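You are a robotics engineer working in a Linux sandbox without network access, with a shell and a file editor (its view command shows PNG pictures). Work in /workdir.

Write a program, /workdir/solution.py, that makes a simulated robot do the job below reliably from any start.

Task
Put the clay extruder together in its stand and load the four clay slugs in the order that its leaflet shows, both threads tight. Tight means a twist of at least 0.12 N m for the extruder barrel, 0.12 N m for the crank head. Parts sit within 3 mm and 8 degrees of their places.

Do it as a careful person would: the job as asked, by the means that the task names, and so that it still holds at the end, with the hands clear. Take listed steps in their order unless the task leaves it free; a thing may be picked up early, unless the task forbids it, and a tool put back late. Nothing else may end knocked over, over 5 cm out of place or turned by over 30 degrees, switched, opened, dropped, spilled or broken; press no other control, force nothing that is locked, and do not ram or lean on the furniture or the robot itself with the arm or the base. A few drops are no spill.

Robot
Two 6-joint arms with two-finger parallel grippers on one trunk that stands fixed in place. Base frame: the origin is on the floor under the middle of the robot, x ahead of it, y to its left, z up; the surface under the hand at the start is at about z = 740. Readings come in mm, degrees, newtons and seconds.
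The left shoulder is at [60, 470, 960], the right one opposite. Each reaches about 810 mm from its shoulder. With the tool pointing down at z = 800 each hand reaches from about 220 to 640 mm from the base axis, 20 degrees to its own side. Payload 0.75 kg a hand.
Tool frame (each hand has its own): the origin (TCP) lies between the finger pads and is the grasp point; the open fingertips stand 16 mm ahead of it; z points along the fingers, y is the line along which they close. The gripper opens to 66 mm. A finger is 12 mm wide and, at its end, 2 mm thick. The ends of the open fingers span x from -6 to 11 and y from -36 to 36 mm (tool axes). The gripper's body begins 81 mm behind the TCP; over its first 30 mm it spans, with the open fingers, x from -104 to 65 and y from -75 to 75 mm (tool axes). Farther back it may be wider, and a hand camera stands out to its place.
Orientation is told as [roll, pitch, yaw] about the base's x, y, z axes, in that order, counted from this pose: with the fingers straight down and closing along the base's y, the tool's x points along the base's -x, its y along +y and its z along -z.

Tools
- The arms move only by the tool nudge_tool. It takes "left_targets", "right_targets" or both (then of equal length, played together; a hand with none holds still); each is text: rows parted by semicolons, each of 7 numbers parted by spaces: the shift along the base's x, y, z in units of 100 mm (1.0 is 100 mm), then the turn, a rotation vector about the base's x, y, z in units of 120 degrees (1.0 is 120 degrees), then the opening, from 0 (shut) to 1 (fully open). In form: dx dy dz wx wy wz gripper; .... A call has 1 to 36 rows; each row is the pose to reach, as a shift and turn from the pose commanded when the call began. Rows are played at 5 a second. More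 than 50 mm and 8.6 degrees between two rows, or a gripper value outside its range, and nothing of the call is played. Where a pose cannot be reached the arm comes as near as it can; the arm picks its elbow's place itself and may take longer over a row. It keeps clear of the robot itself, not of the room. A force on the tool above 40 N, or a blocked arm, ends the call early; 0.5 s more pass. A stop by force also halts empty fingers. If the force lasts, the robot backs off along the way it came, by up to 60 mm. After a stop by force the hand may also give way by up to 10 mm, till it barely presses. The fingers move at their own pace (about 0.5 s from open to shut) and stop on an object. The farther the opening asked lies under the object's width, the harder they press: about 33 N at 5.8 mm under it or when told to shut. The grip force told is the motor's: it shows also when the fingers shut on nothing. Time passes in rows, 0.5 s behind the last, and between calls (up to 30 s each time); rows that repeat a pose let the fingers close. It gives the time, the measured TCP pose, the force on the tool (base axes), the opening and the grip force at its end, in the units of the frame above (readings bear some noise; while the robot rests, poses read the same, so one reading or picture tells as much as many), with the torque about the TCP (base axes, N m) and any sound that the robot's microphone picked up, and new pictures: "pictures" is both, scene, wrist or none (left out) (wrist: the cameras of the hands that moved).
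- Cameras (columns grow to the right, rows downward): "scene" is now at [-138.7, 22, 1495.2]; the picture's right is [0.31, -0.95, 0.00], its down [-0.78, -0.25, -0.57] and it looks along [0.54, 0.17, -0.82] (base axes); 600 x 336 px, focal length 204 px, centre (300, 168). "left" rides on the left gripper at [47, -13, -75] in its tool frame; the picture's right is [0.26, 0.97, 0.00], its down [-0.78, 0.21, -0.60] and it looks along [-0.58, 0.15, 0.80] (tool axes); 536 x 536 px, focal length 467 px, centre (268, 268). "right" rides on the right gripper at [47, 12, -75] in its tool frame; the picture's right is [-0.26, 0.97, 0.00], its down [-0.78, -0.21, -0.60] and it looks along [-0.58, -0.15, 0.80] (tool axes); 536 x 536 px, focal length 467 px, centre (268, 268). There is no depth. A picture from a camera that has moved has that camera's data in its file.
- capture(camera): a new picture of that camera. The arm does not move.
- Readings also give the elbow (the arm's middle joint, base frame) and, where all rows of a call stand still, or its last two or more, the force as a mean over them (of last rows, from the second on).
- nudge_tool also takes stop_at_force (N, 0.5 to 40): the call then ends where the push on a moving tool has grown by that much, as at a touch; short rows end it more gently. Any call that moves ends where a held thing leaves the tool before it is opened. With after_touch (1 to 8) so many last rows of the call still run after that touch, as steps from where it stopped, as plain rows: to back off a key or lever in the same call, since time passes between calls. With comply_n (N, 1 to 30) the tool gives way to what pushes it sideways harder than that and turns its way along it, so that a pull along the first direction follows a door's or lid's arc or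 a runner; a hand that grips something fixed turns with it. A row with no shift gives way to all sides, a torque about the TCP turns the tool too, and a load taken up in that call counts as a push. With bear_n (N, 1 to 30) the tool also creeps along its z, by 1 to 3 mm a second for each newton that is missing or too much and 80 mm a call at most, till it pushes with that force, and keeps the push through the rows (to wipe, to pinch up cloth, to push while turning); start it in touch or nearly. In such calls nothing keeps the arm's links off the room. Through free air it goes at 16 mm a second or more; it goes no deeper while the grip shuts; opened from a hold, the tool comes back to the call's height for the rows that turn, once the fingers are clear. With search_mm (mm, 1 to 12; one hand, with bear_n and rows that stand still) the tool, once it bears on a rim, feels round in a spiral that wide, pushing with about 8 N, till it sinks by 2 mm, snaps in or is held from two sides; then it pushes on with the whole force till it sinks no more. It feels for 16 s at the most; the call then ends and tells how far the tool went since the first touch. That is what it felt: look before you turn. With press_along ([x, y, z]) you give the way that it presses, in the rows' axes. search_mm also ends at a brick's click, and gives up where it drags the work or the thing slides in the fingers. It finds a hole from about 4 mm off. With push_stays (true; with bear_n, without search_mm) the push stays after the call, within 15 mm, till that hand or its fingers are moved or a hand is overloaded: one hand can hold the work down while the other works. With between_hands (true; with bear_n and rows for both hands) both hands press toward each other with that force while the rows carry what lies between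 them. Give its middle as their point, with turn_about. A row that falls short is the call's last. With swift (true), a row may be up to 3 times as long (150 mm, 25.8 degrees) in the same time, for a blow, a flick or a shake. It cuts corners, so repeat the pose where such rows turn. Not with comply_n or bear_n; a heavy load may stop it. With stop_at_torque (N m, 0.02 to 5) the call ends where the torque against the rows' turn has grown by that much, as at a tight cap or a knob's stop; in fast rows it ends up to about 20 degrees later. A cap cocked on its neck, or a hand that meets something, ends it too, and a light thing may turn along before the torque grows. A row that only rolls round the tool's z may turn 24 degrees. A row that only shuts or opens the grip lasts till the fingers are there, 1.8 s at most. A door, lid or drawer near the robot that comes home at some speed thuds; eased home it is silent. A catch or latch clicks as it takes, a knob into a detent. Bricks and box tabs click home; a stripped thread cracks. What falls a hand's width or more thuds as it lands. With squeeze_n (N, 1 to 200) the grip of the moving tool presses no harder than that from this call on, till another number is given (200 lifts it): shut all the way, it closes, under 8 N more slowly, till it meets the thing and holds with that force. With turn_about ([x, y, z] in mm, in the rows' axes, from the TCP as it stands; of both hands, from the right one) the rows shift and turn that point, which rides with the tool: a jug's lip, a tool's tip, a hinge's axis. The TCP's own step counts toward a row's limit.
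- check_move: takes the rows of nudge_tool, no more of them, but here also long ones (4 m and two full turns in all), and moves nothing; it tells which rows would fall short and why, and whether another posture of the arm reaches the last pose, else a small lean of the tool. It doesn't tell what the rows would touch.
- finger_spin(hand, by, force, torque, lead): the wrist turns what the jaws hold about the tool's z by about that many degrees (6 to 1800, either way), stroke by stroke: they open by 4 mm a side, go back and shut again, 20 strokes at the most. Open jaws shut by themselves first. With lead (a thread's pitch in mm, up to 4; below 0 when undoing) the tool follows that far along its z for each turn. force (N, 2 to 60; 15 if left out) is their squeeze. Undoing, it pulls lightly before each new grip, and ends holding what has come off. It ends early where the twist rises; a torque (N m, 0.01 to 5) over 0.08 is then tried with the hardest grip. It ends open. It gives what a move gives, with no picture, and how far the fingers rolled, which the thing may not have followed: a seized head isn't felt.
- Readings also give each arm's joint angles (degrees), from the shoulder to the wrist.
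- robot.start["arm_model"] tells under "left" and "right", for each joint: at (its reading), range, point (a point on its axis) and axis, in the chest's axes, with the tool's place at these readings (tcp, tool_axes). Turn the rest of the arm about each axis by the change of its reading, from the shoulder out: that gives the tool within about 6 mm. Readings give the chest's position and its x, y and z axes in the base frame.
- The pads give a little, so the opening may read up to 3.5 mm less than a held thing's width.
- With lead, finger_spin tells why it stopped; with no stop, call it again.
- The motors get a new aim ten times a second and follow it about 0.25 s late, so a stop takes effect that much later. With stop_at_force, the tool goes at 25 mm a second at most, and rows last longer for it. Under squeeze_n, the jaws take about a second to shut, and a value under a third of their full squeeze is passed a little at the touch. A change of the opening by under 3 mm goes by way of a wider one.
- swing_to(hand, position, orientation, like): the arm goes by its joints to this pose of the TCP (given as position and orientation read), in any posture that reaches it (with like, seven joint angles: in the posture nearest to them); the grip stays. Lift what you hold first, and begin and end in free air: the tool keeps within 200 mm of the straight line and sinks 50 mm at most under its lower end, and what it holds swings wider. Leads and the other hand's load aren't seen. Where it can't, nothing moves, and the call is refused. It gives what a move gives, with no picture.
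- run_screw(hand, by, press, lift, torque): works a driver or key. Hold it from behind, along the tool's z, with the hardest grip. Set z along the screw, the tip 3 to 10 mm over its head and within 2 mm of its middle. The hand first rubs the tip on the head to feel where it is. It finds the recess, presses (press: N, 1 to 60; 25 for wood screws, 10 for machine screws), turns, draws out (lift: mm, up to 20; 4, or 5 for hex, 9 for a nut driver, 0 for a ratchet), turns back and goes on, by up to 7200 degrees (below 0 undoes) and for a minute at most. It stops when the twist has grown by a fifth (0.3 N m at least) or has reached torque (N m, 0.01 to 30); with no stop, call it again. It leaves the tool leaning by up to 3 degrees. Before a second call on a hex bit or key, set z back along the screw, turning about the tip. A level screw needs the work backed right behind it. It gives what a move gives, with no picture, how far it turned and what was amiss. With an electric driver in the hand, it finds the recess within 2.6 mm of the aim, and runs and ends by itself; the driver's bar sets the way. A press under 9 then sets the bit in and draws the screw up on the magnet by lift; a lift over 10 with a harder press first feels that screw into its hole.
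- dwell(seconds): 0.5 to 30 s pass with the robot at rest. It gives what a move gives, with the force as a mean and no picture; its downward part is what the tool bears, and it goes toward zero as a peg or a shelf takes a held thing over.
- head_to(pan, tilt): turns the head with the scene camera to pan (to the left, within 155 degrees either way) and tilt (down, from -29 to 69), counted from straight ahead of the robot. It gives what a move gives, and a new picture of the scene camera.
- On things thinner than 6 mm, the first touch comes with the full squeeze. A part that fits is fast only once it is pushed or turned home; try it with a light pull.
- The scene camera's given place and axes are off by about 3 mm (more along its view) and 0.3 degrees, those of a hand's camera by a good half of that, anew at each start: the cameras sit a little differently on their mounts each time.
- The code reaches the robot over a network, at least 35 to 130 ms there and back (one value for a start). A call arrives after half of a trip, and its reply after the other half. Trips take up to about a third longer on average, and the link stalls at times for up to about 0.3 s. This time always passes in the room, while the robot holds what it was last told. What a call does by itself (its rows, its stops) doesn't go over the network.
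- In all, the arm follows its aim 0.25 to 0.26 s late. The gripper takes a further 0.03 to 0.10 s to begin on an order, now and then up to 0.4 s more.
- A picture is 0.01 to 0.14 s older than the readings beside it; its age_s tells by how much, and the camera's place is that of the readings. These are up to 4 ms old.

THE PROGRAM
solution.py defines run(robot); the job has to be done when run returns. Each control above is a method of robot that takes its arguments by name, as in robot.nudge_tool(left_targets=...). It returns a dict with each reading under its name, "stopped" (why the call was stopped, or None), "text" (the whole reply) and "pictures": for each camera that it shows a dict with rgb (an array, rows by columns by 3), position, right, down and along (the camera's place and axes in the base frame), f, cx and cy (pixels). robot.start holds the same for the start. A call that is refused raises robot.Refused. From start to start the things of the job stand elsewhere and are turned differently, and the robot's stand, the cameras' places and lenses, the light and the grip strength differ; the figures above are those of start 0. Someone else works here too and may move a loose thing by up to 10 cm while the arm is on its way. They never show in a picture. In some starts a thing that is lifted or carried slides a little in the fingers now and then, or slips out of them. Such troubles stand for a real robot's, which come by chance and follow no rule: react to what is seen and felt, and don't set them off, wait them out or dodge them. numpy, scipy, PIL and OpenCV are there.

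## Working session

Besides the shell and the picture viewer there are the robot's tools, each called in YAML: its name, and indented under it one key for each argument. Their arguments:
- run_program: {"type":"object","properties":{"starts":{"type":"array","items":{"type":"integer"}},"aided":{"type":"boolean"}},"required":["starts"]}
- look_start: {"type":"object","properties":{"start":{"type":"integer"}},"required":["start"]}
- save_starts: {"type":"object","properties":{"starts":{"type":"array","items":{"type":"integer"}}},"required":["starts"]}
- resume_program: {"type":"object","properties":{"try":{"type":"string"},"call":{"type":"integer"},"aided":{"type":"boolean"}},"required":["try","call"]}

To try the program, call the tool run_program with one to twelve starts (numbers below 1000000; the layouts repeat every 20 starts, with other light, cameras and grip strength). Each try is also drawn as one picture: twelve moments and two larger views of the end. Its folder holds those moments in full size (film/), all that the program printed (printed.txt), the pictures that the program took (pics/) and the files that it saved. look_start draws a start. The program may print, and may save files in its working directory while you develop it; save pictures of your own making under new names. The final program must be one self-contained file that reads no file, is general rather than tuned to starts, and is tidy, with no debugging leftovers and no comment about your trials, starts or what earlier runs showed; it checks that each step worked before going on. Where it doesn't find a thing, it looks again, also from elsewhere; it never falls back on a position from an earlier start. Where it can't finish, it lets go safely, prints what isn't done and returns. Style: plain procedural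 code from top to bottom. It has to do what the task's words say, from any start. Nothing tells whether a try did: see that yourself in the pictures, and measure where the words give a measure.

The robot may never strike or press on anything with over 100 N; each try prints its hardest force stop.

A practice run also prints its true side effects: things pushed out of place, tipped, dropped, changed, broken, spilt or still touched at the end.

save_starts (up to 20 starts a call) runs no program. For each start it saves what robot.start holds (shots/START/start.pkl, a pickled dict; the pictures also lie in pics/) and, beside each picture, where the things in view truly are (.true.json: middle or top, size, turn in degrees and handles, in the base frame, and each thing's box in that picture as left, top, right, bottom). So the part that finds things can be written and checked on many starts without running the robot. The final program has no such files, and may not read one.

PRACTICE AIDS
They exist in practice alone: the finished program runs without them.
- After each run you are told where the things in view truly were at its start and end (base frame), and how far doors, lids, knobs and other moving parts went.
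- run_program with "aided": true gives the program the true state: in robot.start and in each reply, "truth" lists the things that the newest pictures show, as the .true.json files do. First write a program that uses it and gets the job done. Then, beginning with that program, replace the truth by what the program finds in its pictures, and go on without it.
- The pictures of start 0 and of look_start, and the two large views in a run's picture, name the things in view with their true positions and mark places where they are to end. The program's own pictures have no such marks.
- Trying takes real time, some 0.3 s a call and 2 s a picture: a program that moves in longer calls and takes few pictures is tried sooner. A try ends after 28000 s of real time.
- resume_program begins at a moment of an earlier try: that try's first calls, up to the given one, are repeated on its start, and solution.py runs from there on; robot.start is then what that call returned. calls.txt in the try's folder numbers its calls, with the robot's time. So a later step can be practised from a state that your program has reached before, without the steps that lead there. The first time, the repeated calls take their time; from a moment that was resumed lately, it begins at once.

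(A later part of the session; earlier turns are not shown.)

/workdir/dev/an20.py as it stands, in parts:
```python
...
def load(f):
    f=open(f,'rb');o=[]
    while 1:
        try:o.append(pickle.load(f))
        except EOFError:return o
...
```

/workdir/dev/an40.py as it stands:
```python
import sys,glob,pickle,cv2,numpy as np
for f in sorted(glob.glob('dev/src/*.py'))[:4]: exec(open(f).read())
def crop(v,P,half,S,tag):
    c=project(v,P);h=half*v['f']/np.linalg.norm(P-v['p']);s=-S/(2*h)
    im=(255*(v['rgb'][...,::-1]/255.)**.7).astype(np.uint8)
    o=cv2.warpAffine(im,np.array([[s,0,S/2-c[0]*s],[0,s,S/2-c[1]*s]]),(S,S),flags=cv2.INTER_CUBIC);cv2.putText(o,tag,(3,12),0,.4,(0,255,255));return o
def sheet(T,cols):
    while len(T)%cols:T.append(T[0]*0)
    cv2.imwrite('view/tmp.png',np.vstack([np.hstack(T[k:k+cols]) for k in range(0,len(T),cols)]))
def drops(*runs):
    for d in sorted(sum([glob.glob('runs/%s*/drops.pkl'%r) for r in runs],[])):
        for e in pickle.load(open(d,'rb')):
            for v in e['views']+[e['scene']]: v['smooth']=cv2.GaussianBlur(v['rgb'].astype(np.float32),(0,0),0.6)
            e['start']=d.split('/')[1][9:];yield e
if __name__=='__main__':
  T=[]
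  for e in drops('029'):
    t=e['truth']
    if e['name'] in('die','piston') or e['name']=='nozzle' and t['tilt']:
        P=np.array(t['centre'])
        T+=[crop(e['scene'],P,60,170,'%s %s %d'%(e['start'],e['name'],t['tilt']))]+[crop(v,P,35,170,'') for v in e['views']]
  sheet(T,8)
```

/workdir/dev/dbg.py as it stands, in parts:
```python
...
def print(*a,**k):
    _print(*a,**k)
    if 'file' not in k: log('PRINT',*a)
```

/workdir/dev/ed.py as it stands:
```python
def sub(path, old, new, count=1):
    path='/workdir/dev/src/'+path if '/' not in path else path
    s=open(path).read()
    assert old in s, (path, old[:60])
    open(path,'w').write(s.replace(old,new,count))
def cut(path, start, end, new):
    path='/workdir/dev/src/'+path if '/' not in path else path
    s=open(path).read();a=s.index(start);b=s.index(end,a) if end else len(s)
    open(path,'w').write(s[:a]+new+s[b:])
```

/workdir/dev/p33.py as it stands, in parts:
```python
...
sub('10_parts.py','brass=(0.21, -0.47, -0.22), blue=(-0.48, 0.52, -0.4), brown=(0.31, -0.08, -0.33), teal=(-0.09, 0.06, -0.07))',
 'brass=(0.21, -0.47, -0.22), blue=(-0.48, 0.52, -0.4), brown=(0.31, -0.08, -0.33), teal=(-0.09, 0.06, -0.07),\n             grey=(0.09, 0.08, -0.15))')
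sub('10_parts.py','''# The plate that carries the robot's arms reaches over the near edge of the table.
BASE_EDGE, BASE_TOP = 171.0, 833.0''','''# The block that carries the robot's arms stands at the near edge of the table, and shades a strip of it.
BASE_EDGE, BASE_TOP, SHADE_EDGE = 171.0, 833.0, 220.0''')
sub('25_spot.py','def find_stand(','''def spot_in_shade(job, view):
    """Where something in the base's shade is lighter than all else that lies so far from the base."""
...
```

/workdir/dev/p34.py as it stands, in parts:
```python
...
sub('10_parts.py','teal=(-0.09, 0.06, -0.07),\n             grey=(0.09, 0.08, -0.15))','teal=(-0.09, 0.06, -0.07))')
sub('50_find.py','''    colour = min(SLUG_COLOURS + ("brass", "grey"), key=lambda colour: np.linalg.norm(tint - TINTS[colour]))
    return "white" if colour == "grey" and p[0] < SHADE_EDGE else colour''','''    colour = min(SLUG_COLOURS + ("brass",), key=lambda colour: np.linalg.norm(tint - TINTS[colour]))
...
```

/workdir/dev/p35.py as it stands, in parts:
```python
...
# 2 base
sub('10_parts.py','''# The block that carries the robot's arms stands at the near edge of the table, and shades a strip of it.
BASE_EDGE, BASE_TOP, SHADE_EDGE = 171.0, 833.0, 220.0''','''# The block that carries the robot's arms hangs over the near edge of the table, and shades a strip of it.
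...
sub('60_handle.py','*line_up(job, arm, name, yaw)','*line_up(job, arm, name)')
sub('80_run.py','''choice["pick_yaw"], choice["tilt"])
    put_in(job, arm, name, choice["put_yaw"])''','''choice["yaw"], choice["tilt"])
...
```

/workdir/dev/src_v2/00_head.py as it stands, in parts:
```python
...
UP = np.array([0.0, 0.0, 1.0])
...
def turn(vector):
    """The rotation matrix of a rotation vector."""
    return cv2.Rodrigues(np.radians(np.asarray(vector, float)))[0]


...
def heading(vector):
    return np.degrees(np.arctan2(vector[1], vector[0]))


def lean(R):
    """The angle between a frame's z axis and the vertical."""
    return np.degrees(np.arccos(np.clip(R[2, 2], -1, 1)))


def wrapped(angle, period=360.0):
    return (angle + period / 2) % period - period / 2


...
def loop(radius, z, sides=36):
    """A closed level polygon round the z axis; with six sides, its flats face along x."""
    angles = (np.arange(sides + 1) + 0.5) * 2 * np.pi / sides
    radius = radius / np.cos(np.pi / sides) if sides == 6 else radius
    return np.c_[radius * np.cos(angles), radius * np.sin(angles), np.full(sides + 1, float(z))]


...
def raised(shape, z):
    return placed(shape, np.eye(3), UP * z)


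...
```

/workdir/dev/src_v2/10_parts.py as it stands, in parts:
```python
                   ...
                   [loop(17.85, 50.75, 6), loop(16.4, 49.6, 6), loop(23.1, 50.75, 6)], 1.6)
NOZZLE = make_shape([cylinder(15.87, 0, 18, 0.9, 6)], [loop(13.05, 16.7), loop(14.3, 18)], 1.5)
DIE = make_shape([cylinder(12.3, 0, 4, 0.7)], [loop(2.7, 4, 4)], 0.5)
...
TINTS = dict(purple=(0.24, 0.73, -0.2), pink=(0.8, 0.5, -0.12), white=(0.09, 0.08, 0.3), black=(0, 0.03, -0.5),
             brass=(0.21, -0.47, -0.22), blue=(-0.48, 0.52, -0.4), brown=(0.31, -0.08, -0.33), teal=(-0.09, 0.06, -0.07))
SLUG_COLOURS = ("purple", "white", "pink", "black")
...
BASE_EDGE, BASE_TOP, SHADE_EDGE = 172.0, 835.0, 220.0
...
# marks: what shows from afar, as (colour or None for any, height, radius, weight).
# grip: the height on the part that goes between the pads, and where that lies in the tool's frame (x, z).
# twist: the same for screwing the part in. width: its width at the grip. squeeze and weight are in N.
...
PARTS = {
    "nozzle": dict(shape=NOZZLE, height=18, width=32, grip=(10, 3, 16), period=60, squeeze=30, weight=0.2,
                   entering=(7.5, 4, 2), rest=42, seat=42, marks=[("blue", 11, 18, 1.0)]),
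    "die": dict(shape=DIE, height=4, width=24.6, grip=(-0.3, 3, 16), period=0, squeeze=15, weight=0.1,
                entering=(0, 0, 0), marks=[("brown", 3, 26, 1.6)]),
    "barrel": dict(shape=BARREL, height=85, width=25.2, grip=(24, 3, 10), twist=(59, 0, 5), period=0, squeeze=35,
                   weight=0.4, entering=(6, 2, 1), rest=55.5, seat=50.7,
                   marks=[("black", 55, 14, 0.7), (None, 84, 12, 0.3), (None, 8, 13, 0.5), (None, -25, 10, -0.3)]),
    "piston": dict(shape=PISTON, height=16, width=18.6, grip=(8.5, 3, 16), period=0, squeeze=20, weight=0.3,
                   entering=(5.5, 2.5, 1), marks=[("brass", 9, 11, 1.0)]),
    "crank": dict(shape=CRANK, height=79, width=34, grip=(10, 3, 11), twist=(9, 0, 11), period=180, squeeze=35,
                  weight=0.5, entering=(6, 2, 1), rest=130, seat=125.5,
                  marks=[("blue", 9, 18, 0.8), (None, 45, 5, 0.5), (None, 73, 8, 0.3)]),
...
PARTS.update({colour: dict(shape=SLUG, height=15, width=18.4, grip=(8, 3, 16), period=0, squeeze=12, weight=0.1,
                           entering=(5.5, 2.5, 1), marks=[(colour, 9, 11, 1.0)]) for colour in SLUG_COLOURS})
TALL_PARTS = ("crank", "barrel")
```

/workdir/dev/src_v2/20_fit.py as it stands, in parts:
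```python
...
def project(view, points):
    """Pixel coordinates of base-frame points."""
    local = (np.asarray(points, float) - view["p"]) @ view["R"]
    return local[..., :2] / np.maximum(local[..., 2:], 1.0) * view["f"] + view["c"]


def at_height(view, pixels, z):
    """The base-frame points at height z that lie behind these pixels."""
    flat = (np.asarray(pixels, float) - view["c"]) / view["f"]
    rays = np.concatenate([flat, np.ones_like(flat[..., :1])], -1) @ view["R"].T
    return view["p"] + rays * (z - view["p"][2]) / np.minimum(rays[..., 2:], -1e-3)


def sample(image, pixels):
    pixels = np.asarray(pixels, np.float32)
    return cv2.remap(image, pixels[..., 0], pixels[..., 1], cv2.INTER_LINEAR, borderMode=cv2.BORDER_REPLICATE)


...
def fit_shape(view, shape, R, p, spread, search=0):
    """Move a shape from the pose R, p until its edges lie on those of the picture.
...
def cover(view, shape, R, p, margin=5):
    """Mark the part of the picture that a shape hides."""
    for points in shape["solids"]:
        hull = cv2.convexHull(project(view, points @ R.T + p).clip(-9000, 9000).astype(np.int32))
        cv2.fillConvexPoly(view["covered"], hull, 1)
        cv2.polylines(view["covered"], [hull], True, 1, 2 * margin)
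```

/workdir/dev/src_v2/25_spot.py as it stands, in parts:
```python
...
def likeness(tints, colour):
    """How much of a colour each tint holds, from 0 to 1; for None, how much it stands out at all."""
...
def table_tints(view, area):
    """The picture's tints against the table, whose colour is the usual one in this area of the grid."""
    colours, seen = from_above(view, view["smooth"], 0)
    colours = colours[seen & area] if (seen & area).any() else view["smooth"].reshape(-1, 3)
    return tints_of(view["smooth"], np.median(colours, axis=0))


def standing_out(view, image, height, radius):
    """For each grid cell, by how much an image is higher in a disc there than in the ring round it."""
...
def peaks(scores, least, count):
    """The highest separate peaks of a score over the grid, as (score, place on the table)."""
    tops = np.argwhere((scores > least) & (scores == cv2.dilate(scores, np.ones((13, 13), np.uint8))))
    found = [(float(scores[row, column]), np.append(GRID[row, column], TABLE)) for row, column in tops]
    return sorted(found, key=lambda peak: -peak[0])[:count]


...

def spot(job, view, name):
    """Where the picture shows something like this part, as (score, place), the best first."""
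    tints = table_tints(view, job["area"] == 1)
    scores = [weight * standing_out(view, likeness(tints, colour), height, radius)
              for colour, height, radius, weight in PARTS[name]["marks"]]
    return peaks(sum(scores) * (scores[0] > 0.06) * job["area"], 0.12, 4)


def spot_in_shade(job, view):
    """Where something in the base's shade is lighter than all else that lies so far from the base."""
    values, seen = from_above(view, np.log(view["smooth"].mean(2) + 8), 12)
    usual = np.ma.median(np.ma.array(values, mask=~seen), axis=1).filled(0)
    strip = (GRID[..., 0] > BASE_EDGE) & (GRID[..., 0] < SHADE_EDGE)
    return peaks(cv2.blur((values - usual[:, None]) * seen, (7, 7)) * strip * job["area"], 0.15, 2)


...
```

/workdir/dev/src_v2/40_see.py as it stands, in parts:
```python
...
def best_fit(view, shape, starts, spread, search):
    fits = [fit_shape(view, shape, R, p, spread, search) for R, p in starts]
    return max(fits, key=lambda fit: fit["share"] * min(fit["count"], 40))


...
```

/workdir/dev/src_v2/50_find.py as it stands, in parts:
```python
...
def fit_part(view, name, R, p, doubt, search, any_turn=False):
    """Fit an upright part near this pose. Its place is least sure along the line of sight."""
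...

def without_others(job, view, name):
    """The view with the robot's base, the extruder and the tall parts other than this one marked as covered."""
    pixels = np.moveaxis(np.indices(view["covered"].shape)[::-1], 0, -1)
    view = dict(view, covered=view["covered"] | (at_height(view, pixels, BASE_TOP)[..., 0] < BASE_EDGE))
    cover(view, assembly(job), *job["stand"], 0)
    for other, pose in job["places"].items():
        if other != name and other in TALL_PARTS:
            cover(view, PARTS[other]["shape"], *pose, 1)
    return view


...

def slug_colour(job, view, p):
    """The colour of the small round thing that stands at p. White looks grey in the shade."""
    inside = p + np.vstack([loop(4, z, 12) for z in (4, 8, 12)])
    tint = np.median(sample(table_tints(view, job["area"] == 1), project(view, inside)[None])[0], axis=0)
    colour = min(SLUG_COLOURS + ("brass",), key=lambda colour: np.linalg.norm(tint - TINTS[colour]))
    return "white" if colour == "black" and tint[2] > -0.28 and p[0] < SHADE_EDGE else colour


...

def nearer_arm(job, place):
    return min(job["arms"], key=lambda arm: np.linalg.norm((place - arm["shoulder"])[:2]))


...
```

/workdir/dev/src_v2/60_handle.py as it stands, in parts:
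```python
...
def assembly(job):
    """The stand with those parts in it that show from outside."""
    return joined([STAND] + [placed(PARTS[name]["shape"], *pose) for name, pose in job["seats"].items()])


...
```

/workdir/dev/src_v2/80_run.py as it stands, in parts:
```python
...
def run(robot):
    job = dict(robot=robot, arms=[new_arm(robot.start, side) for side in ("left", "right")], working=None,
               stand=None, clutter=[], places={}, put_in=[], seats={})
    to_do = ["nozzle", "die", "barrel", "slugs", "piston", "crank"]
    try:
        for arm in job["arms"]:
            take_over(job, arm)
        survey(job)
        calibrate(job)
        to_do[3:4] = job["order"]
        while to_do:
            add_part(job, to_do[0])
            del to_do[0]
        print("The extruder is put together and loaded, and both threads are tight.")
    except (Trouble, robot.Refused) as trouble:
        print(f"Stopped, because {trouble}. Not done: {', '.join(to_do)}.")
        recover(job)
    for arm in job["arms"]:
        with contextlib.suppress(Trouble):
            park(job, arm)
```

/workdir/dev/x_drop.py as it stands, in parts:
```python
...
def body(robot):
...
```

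```bash
cd /workdir/dev; cat > p37.py <<'EOF'
from ed import *
# ---- parts
sub('10_parts.py','[loop(13.05, 16.7), loop(14.3, 18)], 1.5)','[loop(13.05, 16.7), loop(14.3, 18), loop(7.2, 0)], 1.5)')
sub('10_parts.py','''             brass=(0.21, -0.47, -0.22), blue=(-0.48, 0.52, -0.4), brown=(0.31, -0.08, -0.33), teal=(-0.09, 0.06, -0.07))''',
'''             brass=(0.21, -0.47, -0.22), blue=(-0.48, 0.52, -0.4), brown=(0.31, -0.08, -0.33), teal=(-0.09, 0.06, -0.07),
             steel=(0.1, 0.11, 0))''')
sub('10_parts.py','''# grip: the height''','''# body: the colour of its thickest piece, and the height of that piece's middle.
# grip: the height''')
sub('10_parts.py','''rest=42, seat=42, marks=''','''rest=42, seat=42, body=("blue", 9), marks=''')
sub('10_parts.py','''entering=(0, 0, 0), marks=''','''entering=(0, 0, 0), body=("steel", 2), marks=''')
sub('10_parts.py','''rest=55.5, seat=50.7,''','''rest=55.5, seat=50.7, body=("black", 59),''')
sub('10_parts.py','''entering=(5.5, 2.5, 1), marks=[("brass"''','''entering=(5.5, 2.5, 1), body=("brass", 8), marks=[("brass"''')
sub('10_parts.py','''rest=130, seat=125.5,''','''rest=130, seat=125.5, body=("blue", 9),''')
sub('10_parts.py','''                           entering=(5.5, 2.5, 1), marks=[(colour, 9, 11, 1.0)]) for colour in SLUG_COLOURS})''',
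'''                           entering=(5.5, 2.5, 1), body=(colour, 7.5), marks=[(colour, 9, 11, 1.0)])
              for colour in SLUG_COLOURS})''')
# ---- spot
cut('25_spot.py','def spot(job','def spot_in_shade','''def spot(job, view, marks):
    """Where the picture shows something with these marks, as (score, place), the best first."""
    tints = table_tints(view, job["area"] == 1)
    scores = [weight * standing_out(view, likeness(tints, colour), height, radius) for colour, height, radius, weight in marks]
    return peaks(sum(scores) * (scores[0] > 0.06) * job["area"], 0.12, 3)


''')
# ---- find
cut('50_find.py','def without_others','def slug_colour','''def fit_fallen(view, name, turns, middle, doubt, search):
    """Fit a part that may lie any way and on anything, with its body near this point and turned about as one of these."""
    height = PARTS[name]["body"][1]
    fit = best_fit(view, raised(PARTS[name]["shape"], -height), [(R, middle) for R in turns], [doubt] * 3 + [10] * 3, search)
    return dict(fit, p=fit["p"] - fit["R"][:, 2] * height)


def ways_to_lie(name):
    """Orientations near all those in which a fallen part may come to rest."""
    if name in TALL_PARTS:
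        ways = itertools.product(range(0, 360, 12), [100 if name == "crank" else 90], [0])
    elif name == "nozzle":
        ways = itertools.product(range(0, 360, 30), range(0, 181, 30), (0, 30))
    else:
        ways = itertools.product(range(0, 360, 30), range(0, 91, 30), [0])
    return [turn(UP * yaw) @ turn([0, tip, 0]) @ turn(UP * roll) for yaw, tip, roll in ways if tip % 180 or yaw == 0]


def middle_of(name, R, p):
    """The middle of a part's body."""
    return p + R[:, 2] * PARTS[name]["body"][1]


def without_others(job, view, name):
    """The view with the robot's base, the extruder and the tall parts other than this one marked as covered."""
    pixels = np.moveaxis(np.indices(view["covered"].shape)[::-1], 0, -1)
    view = dict(view, covered=view["covered"] | (at_height(view, pixels, BASE_TOP)[..., 0] < BASE_EDGE))
    plate, *above_plate = assembly(job)["solids"]
    cover(view, dict(solids=above_plate + [plate] * (name not in job["fallen"])), *job["stand"], 0)
    for other, pose in job["places"].items():
        if other != name and other in TALL_PARTS:
            cover(view, PARTS[other]["shape"], *pose, 1)
    return view


def spotted(job, view, name):
    """The places at which a picture shows something like this part, upright."""
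    view = without_others(job, view, name)
    return [place for _, place in spot(job, view, PARTS[name]["marks"]) + (spot_in_shade(job, view) if name == "white" else [])]


def spotted_fallen(job, view, name):
    """The points at which a picture shows something like this part's body, if the part may have fallen."""
    if name not in job["fallen"]:
        return []
    radius = PARTS[name]["width"] / 2
    marks = [(PARTS[name]["body"][0], radius, radius + 2, 1.0)]
    return [place + UP * radius for _, place in spot(job, without_others(job, view, name), marks)]


''')
cut('50_find.py','def slug_colour','def nearer_arm','''def slug_colour(job, view, middle):
    """The colour of the small round thing at this point. White looks grey in the shade."""
    inside = middle + np.vstack([loop(4, z, 12) for z in (-4, 0, 4)])
    tint = np.median(sample(table_tints(view, job["area"] == 1), project(view, inside)[None])[0], axis=0)
    colour = min(SLUG_COLOURS + ("brass",), key=lambda colour: np.linalg.norm(tint - TINTS[colour]))
    return "white" if colour == "black" and tint[2] > -0.28 and middle[0] < SHADE_EDGE else colour


def blotchiness(view, p):
    """How uneven the top of a slug at p looks. Clay is plain, unlike print that happens to show the same edges."""
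    top = p + np.vstack([loop(radius, 15, 12) for radius in (1.5, 3, 4.5, 6)])
    brightness = sample(view["smooth"], project(view, top)[None])[0].mean(1)
    return brightness.std() / (brightness.mean() + 25)


def recognise(job, view, name):
    """The best fit of a part to a picture of a hand's camera, or None."""
    alone = without_others(job, view, name)
    fits = [fit_part(alone, name, np.eye(3), place + UP * 15 * (name == "die"), 9, 16, any_turn=True)
            for place in spotted(job, view, name)]
    if name in SLUG_COLOURS:
        fits = [dict(fit, share=fit["share"] - 3 * blotchiness(view, fit["p"]) * (fit["p"][0] > SHADE_EDGE)) for fit in fits]
    fallen = [fit_fallen(alone, name, ways_to_lie(name), middle, 8, 12) for middle in spotted_fallen(job, view, name)]
    fits += [dict(fit, share=fit["share"] - 0.05) for fit in fallen]
    fits = [fit for fit in fits if fit["share"] > 0.55 and fit["count"] > 20
            and (name not in SLUG_COLOURS or slug_colour(job, view, middle_of(name, fit["R"], fit["p"])) == name)]
    return max(fits, key=lambda fit: fit["share"] * min(fit["count"], 45), default=None)


''')
sub('80_run.py','put_in=[], seats={})','put_in=[], seats={}, fallen=set())')
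EOF
python3 p37.py; cd ..; cat > dev/an43.py <<'EOF'
import sys,time;sys.path.insert(0,'dev')
import an40
from an40 import *
for f in sorted(glob.glob('dev/src/*.py')): exec(open(f).read())
np.set_printoptions(precision=1,suppress=True,linewidth=200)
only=sys.argv[2:]
for e in drops(sys.argv[1]):
    n=e['name'];job=e['job'];job['fallen']={n};t=e['truth'];c=np.array(t['centre'])
    if only and n not in only: continue
    sp=spotted_fallen(job,e['scene'],n)+spotted(job,e['scene'],n);d=[np.linalg.norm((p-c)[:2]) for p in sp]
    o='%s %-6s %3d head %s |'%(e['start'],n,t['tilt'],next((k for k,x in enumerate(d) if x<30),None));t0=time.time()
    for v in e['views']:
        f=recognise(job,v,n)
        o+=' none |' if not f else ' %.2f lean %3.0f hd %4.0f %s |'%(f['share'],lean(f['R']),heading(f['R'][:,2]),f['p']+f['R'][:,2]*PARTS[n]['height']/2-c)
    print(o,'%.0fs'%(time.time()-t0),flush=True)
EOF
timeout 570 python3 dev/an43.py 029
```

```text
180 nozzle   0 head 0 | 0.88 lean   0 hd  148 [-0.7  5.9  0.5] | 0.91 lean   0 hd -138 [-1.   6.   0.8] | 0.90 lean   0 hd   54 [-1.1  5.8  0.8] | 24s
180 die      0 head None | 0.92 lean   3 hd   26 [-4.4  2.4  9.9] | 0.92 lean   6 hd   64 [-2.  -0.2 11.8] | 0.94 lean   2 hd  -40 [-0.8  5.1  3.3] | 7s
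180 piston 180 head 0 | 1.00 lean   0 hd -123 [-0.4  1.5  0.7] | 0.97 lean   0 hd  113 [-0.9  1.6  1.5] | 0.97 lean   0 hd  126 [-1.   1.3  0.9] | 4s
180 purple  90 head 0 | 0.94 lean  92 hd  -59 [ 0.4  3.7 -0.4] | 0.95 lean  92 hd  119 [ 0.8  4.8 -0.5] | 0.95 lean  92 hd  -59 [ 1.1  2.5 -0.8] | 6s
180 white    0 head 0 | 0.90 lean   9 hd -156 [ 1.1  3.1 -1.6] | 0.90 lean   2 hd  144 [-0.9  3.2  0.7] | 0.91 lean 102 hd  -90 [-1.4  3.6  1.1] | 8s
180 pink   180 head 0 | 0.94 lean   0 hd -153 [-0.6  2.4 -0.1] | 0.95 lean   1 hd -178 [-0.6  2.6  1. ] | 0.95 lean   0 hd  145 [-0.6  1.8  0.4] | 5s
180 black   90 head 0 | 0.85 lean  91 hd  -32 [ 0.4  3.2 -1.8] | 0.93 lean  91 hd  -31 [ 0.3  4.1 -0.9] | 0.95 lean  91 hd  -32 [-1.4  1.9 -2.1] | 10s
180 barrel   0 head 1 | 0.96 lean   0 hd  -92 [0.7 5.  0.7] | 0.93 lean   0 hd -105 [0.9 5.1 1.2] | 0.89 lean   0 hd  -22 [1.2 5.2 0.7] | 13s
180 crank    0 head 1 | 0.97 lean   1 hd  -12 [-0.4  4.2 -0.2] | 0.98 lean   0 hd  -13 [-0.7  4.8  0.2] | 0.96 lean   0 hd  -29 [-0.7  4.2  0. ] | 22s
182 nozzle   0 head 0 | 0.92 lean   0 hd -152 [-7.6  3.3  1.2] | 0.88 lean   0 hd -115 [-6.2  3.4  1.5] | 0.90 lean   0 hd -173 [-7.8  3.8  1.9] | 12s
182 die     17 head None | 0.85 lean  15 hd   82 [-6.4  1.8  2.1] | 0.84 lean  22 hd  100 [-6.3  1.2  3.9] | 0.93 lean  12 hd   81 [-4.8 -0.1  2.7] | 9s
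182 piston   0 head 0 | 0.90 lean   0 hd  -30 [-3.8  2.4  0.4] | 0.95 lean   0 hd    8 [-3.2  2.5  1.4] | 0.97 lean   0 hd   34 [-4.6  2.6  0.9] | 5s
182 purple   0 head 0 | 0.97 lean   0 hd -150 [-7.5  2.3  0.2] | 0.98 lean   0 hd  171 [-6.3  2.6  1.1] | 0.96 lean   0 hd  139 [-8.1  2.6  0.9] | 5s
182 white    0 head 0 | 0.92 lean   0 hd -162 [-7.   3.  -0.1] | 0.93 lean   4 hd -131 [-5.   4.7 -2. ] | 0.91 lean   0 hd  114 [-8.   3.6  1.5] | 10s
182 pink     0 head 0 | 0.96 lean   0 hd -144 [-6.7  2.7 -0.3] | 0.97 lean   0 hd  161 [-6.   3.   0.8] | 0.95 lean   0 hd  121 [-7.1  2.7  0.7] | 6s
182 black  180 head 0 | 0.96 lean   0 hd    0 [-7.2  2.9 -0.4] | 0.96 lean   0 hd    7 [-6.1  3.4  0. ] | 0.98 lean   0 hd  -75 [-8.   2.8 -0.2] | 10s
182 barrel   0 head 1 | 0.94 lean   0 hd  -38 [-5.6  1.2  0.1] | 0.93 lean   0 hd  -28 [-5.8  0.8  1.1] | 0.86 lean   0 hd   -0 [-5.3  0.8  1.2] | 12s
182 crank    0 head 0 | 0.98 lean   0 hd   -7 [-5.4  2.  -0.3] | 0.97 lean   0 hd    1 [-4.8  2.   0.6] | 0.98 lean   0 hd  -29 [-6.2  2.2  0.5] | 20s
185 nozzle 148 head 0 | 0.92 lean 148 hd  179 [-7.4 -1.3  1.4] | 0.92 lean 148 hd  178 [-7.3 -0.7  1.4] | 0.95 lean 148 hd  180 [-7.2 -1.1  1. ] | 20s
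185 die      0 head None | 0.89 lean   8 hd   16 [-6.3 -1.   1.5] | 0.66 lean   0 hd  156 [-108.6  114.8   10.1] | 0.86 lean  64 hd  152 [-5.9 -1.9  0.6] | 6s
185 piston  90 head 0 | 0.93 lean  87 hd  140 [-5.4 -0.6 -1.4] | 0.95 lean  87 hd  140 [-4.3  1.1 -2.9] | 0.95 lean  90 hd  -43 [-6.8 -0.8 -0. ] | 4s
185 purple  89 head 0 | 0.89 lean  90 hd -121 [-0.4 -3.7 -5.9] | 0.95 lean  95 hd   49 [-1.9  0.1 -1.6] | 0.93 lean  91 hd -123 [-3.1 -1.8 -0.8] | 4s
185 white   90 head 0 | 0.86 lean  92 hd  103 [-3.6  0.9 -2. ] | 0.85 lean  93 hd  103 [-5.3  1.1  0.1] | 0.88 lean  93 hd  -76 [-4.6 -1.6 -0.3] | 10s
185 pink   180 head 0 | 0.93 lean   1 hd  153 [-5.8  0.6  1.5] | 0.97 lean   0 hd  101 [-6.1  1.4  0.8] | 0.96 lean   0 hd   36 [-6.5 -0.2  1.3] | 6s
185 black    0 head 0 | 0.95 lean   0 hd  -29 [-4.2 -0.2  0. ] | 0.97 lean   0 hd   -4 [-3.9  0.3  0.2] | 0.95 lean   0 hd  -62 [-4.8 -0.9  0.5] | 9s
185 barrel   0 head 2 | 0.94 lean   0 hd    5 [-5.3  0.9 -0. ] | 0.90 lean   0 hd  -13 [-5.6  0.5  0.8] | 0.86 lean   1 hd   -6 [-5.2  0.6  1.9] | 11s
185 crank    0 head 1 | 0.91 lean   0 hd   -8 [-4.8 -0.1 -0.5] | 0.97 lean   1 hd  -11 [-5.2  0.7 -0.1] | 0.91 lean   0 hd  -12 [-5.5 -1.3 -0.4] | 15s
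187 nozzle   0 head 0 | 0.94 lean 135 hd  -29 [1.2 2.7 1.1] | 0.94 lean   0 hd  152 [1.9 3.3 0.9] | 0.87 lean   0 hd   57 [0.9 2.3 1.2] | 12s
187 die     90 head 3 | 0.58 lean   0 hd  -13 [234.4  39.7  -1.6] | none | 0.56 lean   0 hd   35 [ 3.8 -8.9  0.3] | 6s
187 piston  90 head 0 | 0.88 lean  88 hd   38 [ 2.8  1.7 -4.8] | 0.95 lean  90 hd   38 [ 1.1  2.3 -0.9] | 0.95 lean  88 hd -143 [1.5 3.2 0.6] | 5s
187 purple  90 head 0 | 0.94 lean  92 hd -157 [-0.4  2.1  2.5] | 0.95 lean  92 hd   16 [2.2 2.6 0.4] | 0.86 lean  94 hd   15 [0.5 0.7 1.3] | 4s
187 white    0 head 0 | 0.95 lean  23 hd  153 [ 4.9  0.9 -2.9] | 0.95 lean  24 hd -167 [ 7.7  5.  -5.6] | 0.97 lean   0 hd   22 [1.4 2.7 0.6] | 9s
187 pink   180 head 0 | 0.98 lean   0 hd -166 [ 2.   1.9 -0.3] | 0.98 lean   0 hd  146 [3.1 2.7 0.5] | 0.98 lean   0 hd   97 [1.5 1.8 1.4] | 6s
187 black   90 head None | 0.92 lean  93 hd  154 [1.6 1.  1.1] | 0.95 lean  90 hd  -21 [ 3.3  2.8 -1.2] | 0.95 lean  92 hd  -22 [ 1.9 -0.6  0.5] | 8s
187 barrel   0 head 0 | 0.95 lean   0 hd -103 [ 0.6  0.4 -1.6] | 0.95 lean   0 hd  -81 [ 0.3  0.6 -0.5] | 0.87 lean   0 hd -118 [ 1.4  0.2 -0.4] | 12s
187 crank    0 head 1 | 0.98 lean   0 hd   30 [1.5 1.  0.2] | 0.97 lean   0 hd   13 [2.  1.9 0.8] | 0.96 lean   0 hd   40 [1.1 0.1 1.5] | 14s
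```

```bash
cd /workdir/dev; cat > p38.py <<'EOF'
from ed import *
cut('50_find.py','def fit_fallen','def ways_to_lie','''def merit(fit):
    """How far a part's fit is to be believed. Parts mostly stand and seldom lean, and a lean may mirror the true pose."""
    angle = lean(fit["R"])
    return (fit["share"] - 0.04 * (angle > 2) - min(abs(wrapped(angle, 90)), 20) / 150) * min(fit["count"], 45)


def fit_fallen(view, name, turns, middle, doubt, search):
    """Fit a part that may lie any way and on anything, with its body near this point and turned about as one of these."""
    height = PARTS[name]["body"][1]
    shape = raised(PARTS[name]["shape"], -height)
    fit = max((fit_shape(view, shape, R, middle, [doubt] * 3 + [10] * 3, search) for R in turns), key=merit)
    return dict(fit, p=fit["p"] - fit["R"][:, 2] * height)


''')
sub('50_find.py','''    fallen = [fit_fallen(alone, name, ways_to_lie(name), middle, 8, 12) for middle in spotted_fallen(job, view, name)]
    fits += [dict(fit, share=fit["share"] - 0.05) for fit in fallen]
''','''    fits += [fit_fallen(alone, name, ways_to_lie(name), middle, 6, 12) for middle in spotted_fallen(job, view, name)]
''')
sub('50_find.py','''max(fits, key=lambda fit: fit["share"] * min(fit["count"], 45), default=None)''','max(fits, key=merit, default=None)')
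EOF
python3 p38.py; cd ..; cat > dev/an44.py <<'EOF'
# false positives: look for each part, as fallen, in views; list sure fits that are not at the true part
import sys,time;sys.path.insert(0,'dev')
import an40
from an40 import *
for f in sorted(glob.glob('dev/src/*.py')): exec(open(f).read())
np.set_printoptions(precision=0,suppress=True,linewidth=200)
T=[];job=pickle.load(open(glob.glob('runs/028_start166/ck/*')[0],'rb'))
true={'purple':(368,71),'white':(333,12),'pink':(554,-85),'black':(383,-14),'piston':(423,-124),'die':(490,-130),'nozzle':(249,-226)}
cal=np.array([-2,2]);seen=set()
job['places']={'crank':(turn(UP*131),np.array([438,180,739.])),'barrel':(np.eye(3),np.array([513,193,739.]))}
for f in sorted(glob.glob('runs/028_start166/views/*'))[17:42]:
    v=pickle.load(open(f,'rb'));k=f.split('/')[-1][:4]
    if k in seen: continue
    seen.add(k);v['smooth']=cv2.GaussianBlur(v['rgb'].astype(np.float32),(0,0),0.6);v['covered'][:]=0
    for n in true:
        job['fallen']={n};alone=without_others(job,v,n)
        for m in spotted_fallen(job,v,n):
            fit=fit_fallen(alone,n,ways_to_lie(n),m,6,12);c=middle_of(n,fit['R'],fit['p'])
            if fit['share']>0.7 and fit['count']>20 and (n not in SLUG_COLOURS or slug_colour(job,v,c)==n):
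                ok=np.linalg.norm(c[:2]-true[n])<15
                print(k,n,'ok ' if ok else 'FALSE','%.2f n %d lean %.0f'%(fit['share'],fit['count'],lean(fit['R'])),c,flush=True)
                if not ok: T.append(crop(v,c,35,170,'%s %.2f %d'%(n,fit['share'],lean(fit['R']))))
if T: sheet(T,8)
EOF
(timeout 570 python3 dev/an43.py 029 white die nozzle > /tmp/a43.txt &) ; timeout 570 python3 dev/an44.py; cat /tmp/a43.txt
```

```text
0051 purple ok  1.00 n 30 lean 4 [365.  68. 750.]
0051 white ok  0.97 n 39 lean 2 [334.  16. 745.]
0051 black ok  0.97 n 37 lean 2 [380. -17. 751.]
0051 black FALSE 0.71 n 33 lean 96 [221. -56. 753.]
0051 piston ok  1.00 n 38 lean 3 [ 421. -124.  749.]
0051 die ok  0.99 n 25 lean 2 [ 497. -126.  751.]
0051 nozzle ok  0.88 n 72 lean 90 [ 249. -226.  755.]
0054 piston FALSE 0.71 n 36 lean 83 [ 193. -128.  746.]
0065 white FALSE 0.71 n 38 lean 4 [180. -76. 748.]
0065 white FALSE 0.73 n 37 lean 86 [231. -10. 754.]
0065 nozzle ok  0.93 n 102 lean 90 [ 248. -226.  756.]
0097 purple ok  1.00 n 36 lean 1 [365.  68. 750.]
0097 white ok  0.92 n 39 lean 1 [333.  15. 745.]
0097 black ok  1.00 n 37 lean 1 [380. -17. 751.]
0097 piston ok  0.97 n 38 lean 2 [ 421. -124.  749.]
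0097 die ok  0.95 n 24 lean 2 [ 497. -126.  751.]
0097 nozzle ok  0.90 n 72 lean 91 [ 249. -226.  754.]
0111 white FALSE 0.78 n 37 lean 89 [229. -12. 754.]
0111 nozzle ok  0.95 n 102 lean 91 [ 248. -226.  756.]
0113 purple ok  1.00 n 36 lean 1 [365.  68. 750.]
0113 white ok  0.95 n 39 lean 2 [334.  16. 745.]
0113 black ok  1.00 n 37 lean 1 [380. -17. 751.]
0113 piston ok  1.00 n 38 lean 1 [ 421. -124.  749.]
0113 die ok  0.99 n 25 lean 2 [ 497. -127.  751.]
0113 nozzle ok  0.94 n 72 lean 90 [ 249. -226.  755.]
0145 purple ok  1.00 n 36 lean 2 [365.  68. 750.]
0145 white ok  0.90 n 39 lean 2 [333.  15. 746.]
0145 black ok  0.97 n 37 lean 1 [379. -17. 751.]
0145 piston ok  0.97 n 39 lean 4 [ 418. -126.  751.]
0145 die ok  1.00 n 25 lean 2 [ 495. -127.  751.]
0145 nozzle ok  0.92 n 72 lean 91 [ 249. -226.  754.]
0148 piston FALSE 0.74 n 42 lean 83 [239. -39. 749.]
0148 piston FALSE 0.72 n 36 lean 84 [ 193. -127.  747.]
0159 white FALSE 0.85 n 28 lean 92 [180. -79. 750.]
0159 white FALSE 0.78 n 37 lean 87 [229. -11. 753.]
0159 nozzle ok  0.99 n 101 lean 91 [ 248. -227.  756.]
0161 purple ok  1.00 n 34 lean 1 [365.  68. 750.]
0161 white ok  1.00 n 39 lean 2 [334.  16. 745.]
0161 black ok  0.97 n 37 lean 1 [379. -18. 751.]
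0161 piston ok  0.97 n 38 lean 3 [ 421. -124.  749.]
0161 die ok  0.96 n 24 lean 2 [ 497. -127.  751.]
0161 nozzle ok  0.93 n 72 lean 90 [ 249. -226.  756.]
0193 purple ok  0.97 n 36 lean 2 [364.  67. 751.]
0193 white ok  0.92 n 39 lean 1 [334.  16. 745.]
0193 black ok  1.00 n 37 lean 1 [379. -17. 751.]
0193 piston ok  0.97 n 39 lean 3 [ 418. -126.  751.]
0193 die ok  0.99 n 25 lean 2 [ 496. -126.  751.]
0193 nozzle ok  0.91 n 96 lean 91 [ 248. -226.  756.]
0196 white FALSE 0.71 n 35 lean 90 [173. 163. 751.]
0196 piston FALSE 0.78 n 39 lean 84 [222. -73. 747.]
0207 white FALSE 0.76 n 37 lean 87 [229.  -8. 753.]
0207 nozzle ok  0.95 n 101 lean 91 [ 248. -226.  756.]
0209 purple ok  1.00 n 36 lean 1 [366.  69. 749.]
0209 white ok  0.97 n 39 lean 2 [333.  16. 745.]
0209 black ok  0.97 n 37 lean 1 [379. -17. 751.]
0209 piston ok  0.97 n 38 lean 1 [ 421. -124.  749.]
0209 piston FALSE 1.00 n 21 lean 95 [ 476. -296.  752.]
0209 die ok  1.00 n 25 lean 2 [ 497. -126.  751.]
0209 nozzle ok  0.90 n 96 lean 91 [ 249. -226.  756.]
0241 purple ok  1.00 n 33 lean 4 [365.  68. 750.]
0241 white ok  0.95 n 39 lean 2 [333.  16. 745.]
0241 black ok  0.97 n 37 lean 2 [379. -17. 751.]
0241 piston ok  1.00 n 39 lean 3 [ 418. -126.  752.]
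0241 die ok  1.00 n 25 lean 2 [ 497. -126.  751.]
0241 nozzle ok  0.92 n 72 lean 90 [ 249. -226.  754.]
0244 piston FALSE 0.72 n 39 lean 84 [222. -75. 746.]
180 nozzle   0 head 0 | 0.88 lean   0 hd  148 [-0.7  5.9  0.5] | 0.91 lean   0 hd  -79 [-1.3  6.1  1.2] | 0.90 lean   0 hd   54 [-1.1  5.8  0.8] | 24s
180 die      0 head None | 0.97 lean   3 hd   25 [-4.5  2.4  9.9] | 0.95 lean   6 hd   52 [-2.1 -0.3 12. ] | 0.96 lean   2 hd  -36 [-1.9  6.2  6.2] | 7s
180 white    0 head 0 | 0.88 lean   0 hd  -87 [-1.3  3.8  1.4] | 0.93 lean   2 hd  141 [-0.9  3.2  0.8] | 0.93 lean   1 hd   20 [-1.2  4.   1.7] | 8s
182 nozzle   0 head 0 | 0.92 lean   0 hd -152 [-7.6  3.3  1.2] | 0.93 lean   2 hd -113 [-6.4  3.4  1.8] | 0.90 lean   0 hd -173 [-7.8  3.8  1.9] | 13s
182 die     17 head None | 0.91 lean  15 hd   80 [-7.7  1.2  4.6] | 0.89 lean  70 hd -117 [-6.5  0.7  3.6] | 0.93 lean  10 hd   89 [-5.   0.1  2.9] | 9s
182 white    0 head 0 | 0.92 lean   0 hd -162 [-7.   3.  -0.1] | 0.93 lean   0 hd -151 [-5.7  4.1 -0.7] | 0.95 lean   0 hd   86 [-8.1  3.8  1.8] | 10s
185 nozzle 148 head 0 | 0.97 lean 148 hd  179 [-7.4 -1.3  1.4] | 0.97 lean 148 hd  178 [-7.3 -0.6  1.3] | 1.00 lean 148 hd  180 [-7.2 -1.1  1. ] | 17s
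185 die      0 head None | 0.80 lean   0 hd    9 [-9.9 -4.7  9.9] | 0.66 lean   0 hd  156 [-108.6  114.8   10.1] | 0.91 lean  11 hd  -57 [-6.5 -1.7  2.6] | 6s
185 white   90 head 0 | 0.88 lean  92 hd  102 [-3.5  0.9 -2. ] | 0.90 lean  93 hd  103 [-5.3  1.2 -0.1] | 0.94 lean  94 hd  -72 [-4.7 -1.4 -0.2] | 9s
187 nozzle   0 head 0 | 0.86 lean   0 hd   -3 [0.9 2.8 0.6] | 0.94 lean   0 hd  152 [1.9 3.3 0.9] | 0.87 lean   1 hd   62 [0.9 2.4 1.4] | 11s
187 die     90 head 3 | 0.58 lean   0 hd  -13 [234.4  39.7  -1.6] | none | 0.56 lean   0 hd   35 [ 3.8 -8.9  0.3] | 5s
187 white    0 head 0 | 0.94 lean   1 hd  -56 [ 2.   2.9 -1.1] | 0.90 lean   0 hd   65 [2.4 3.2 1. ] | 0.99 lean   1 hd   28 [1.3 2.6 0.4] | 10s
```

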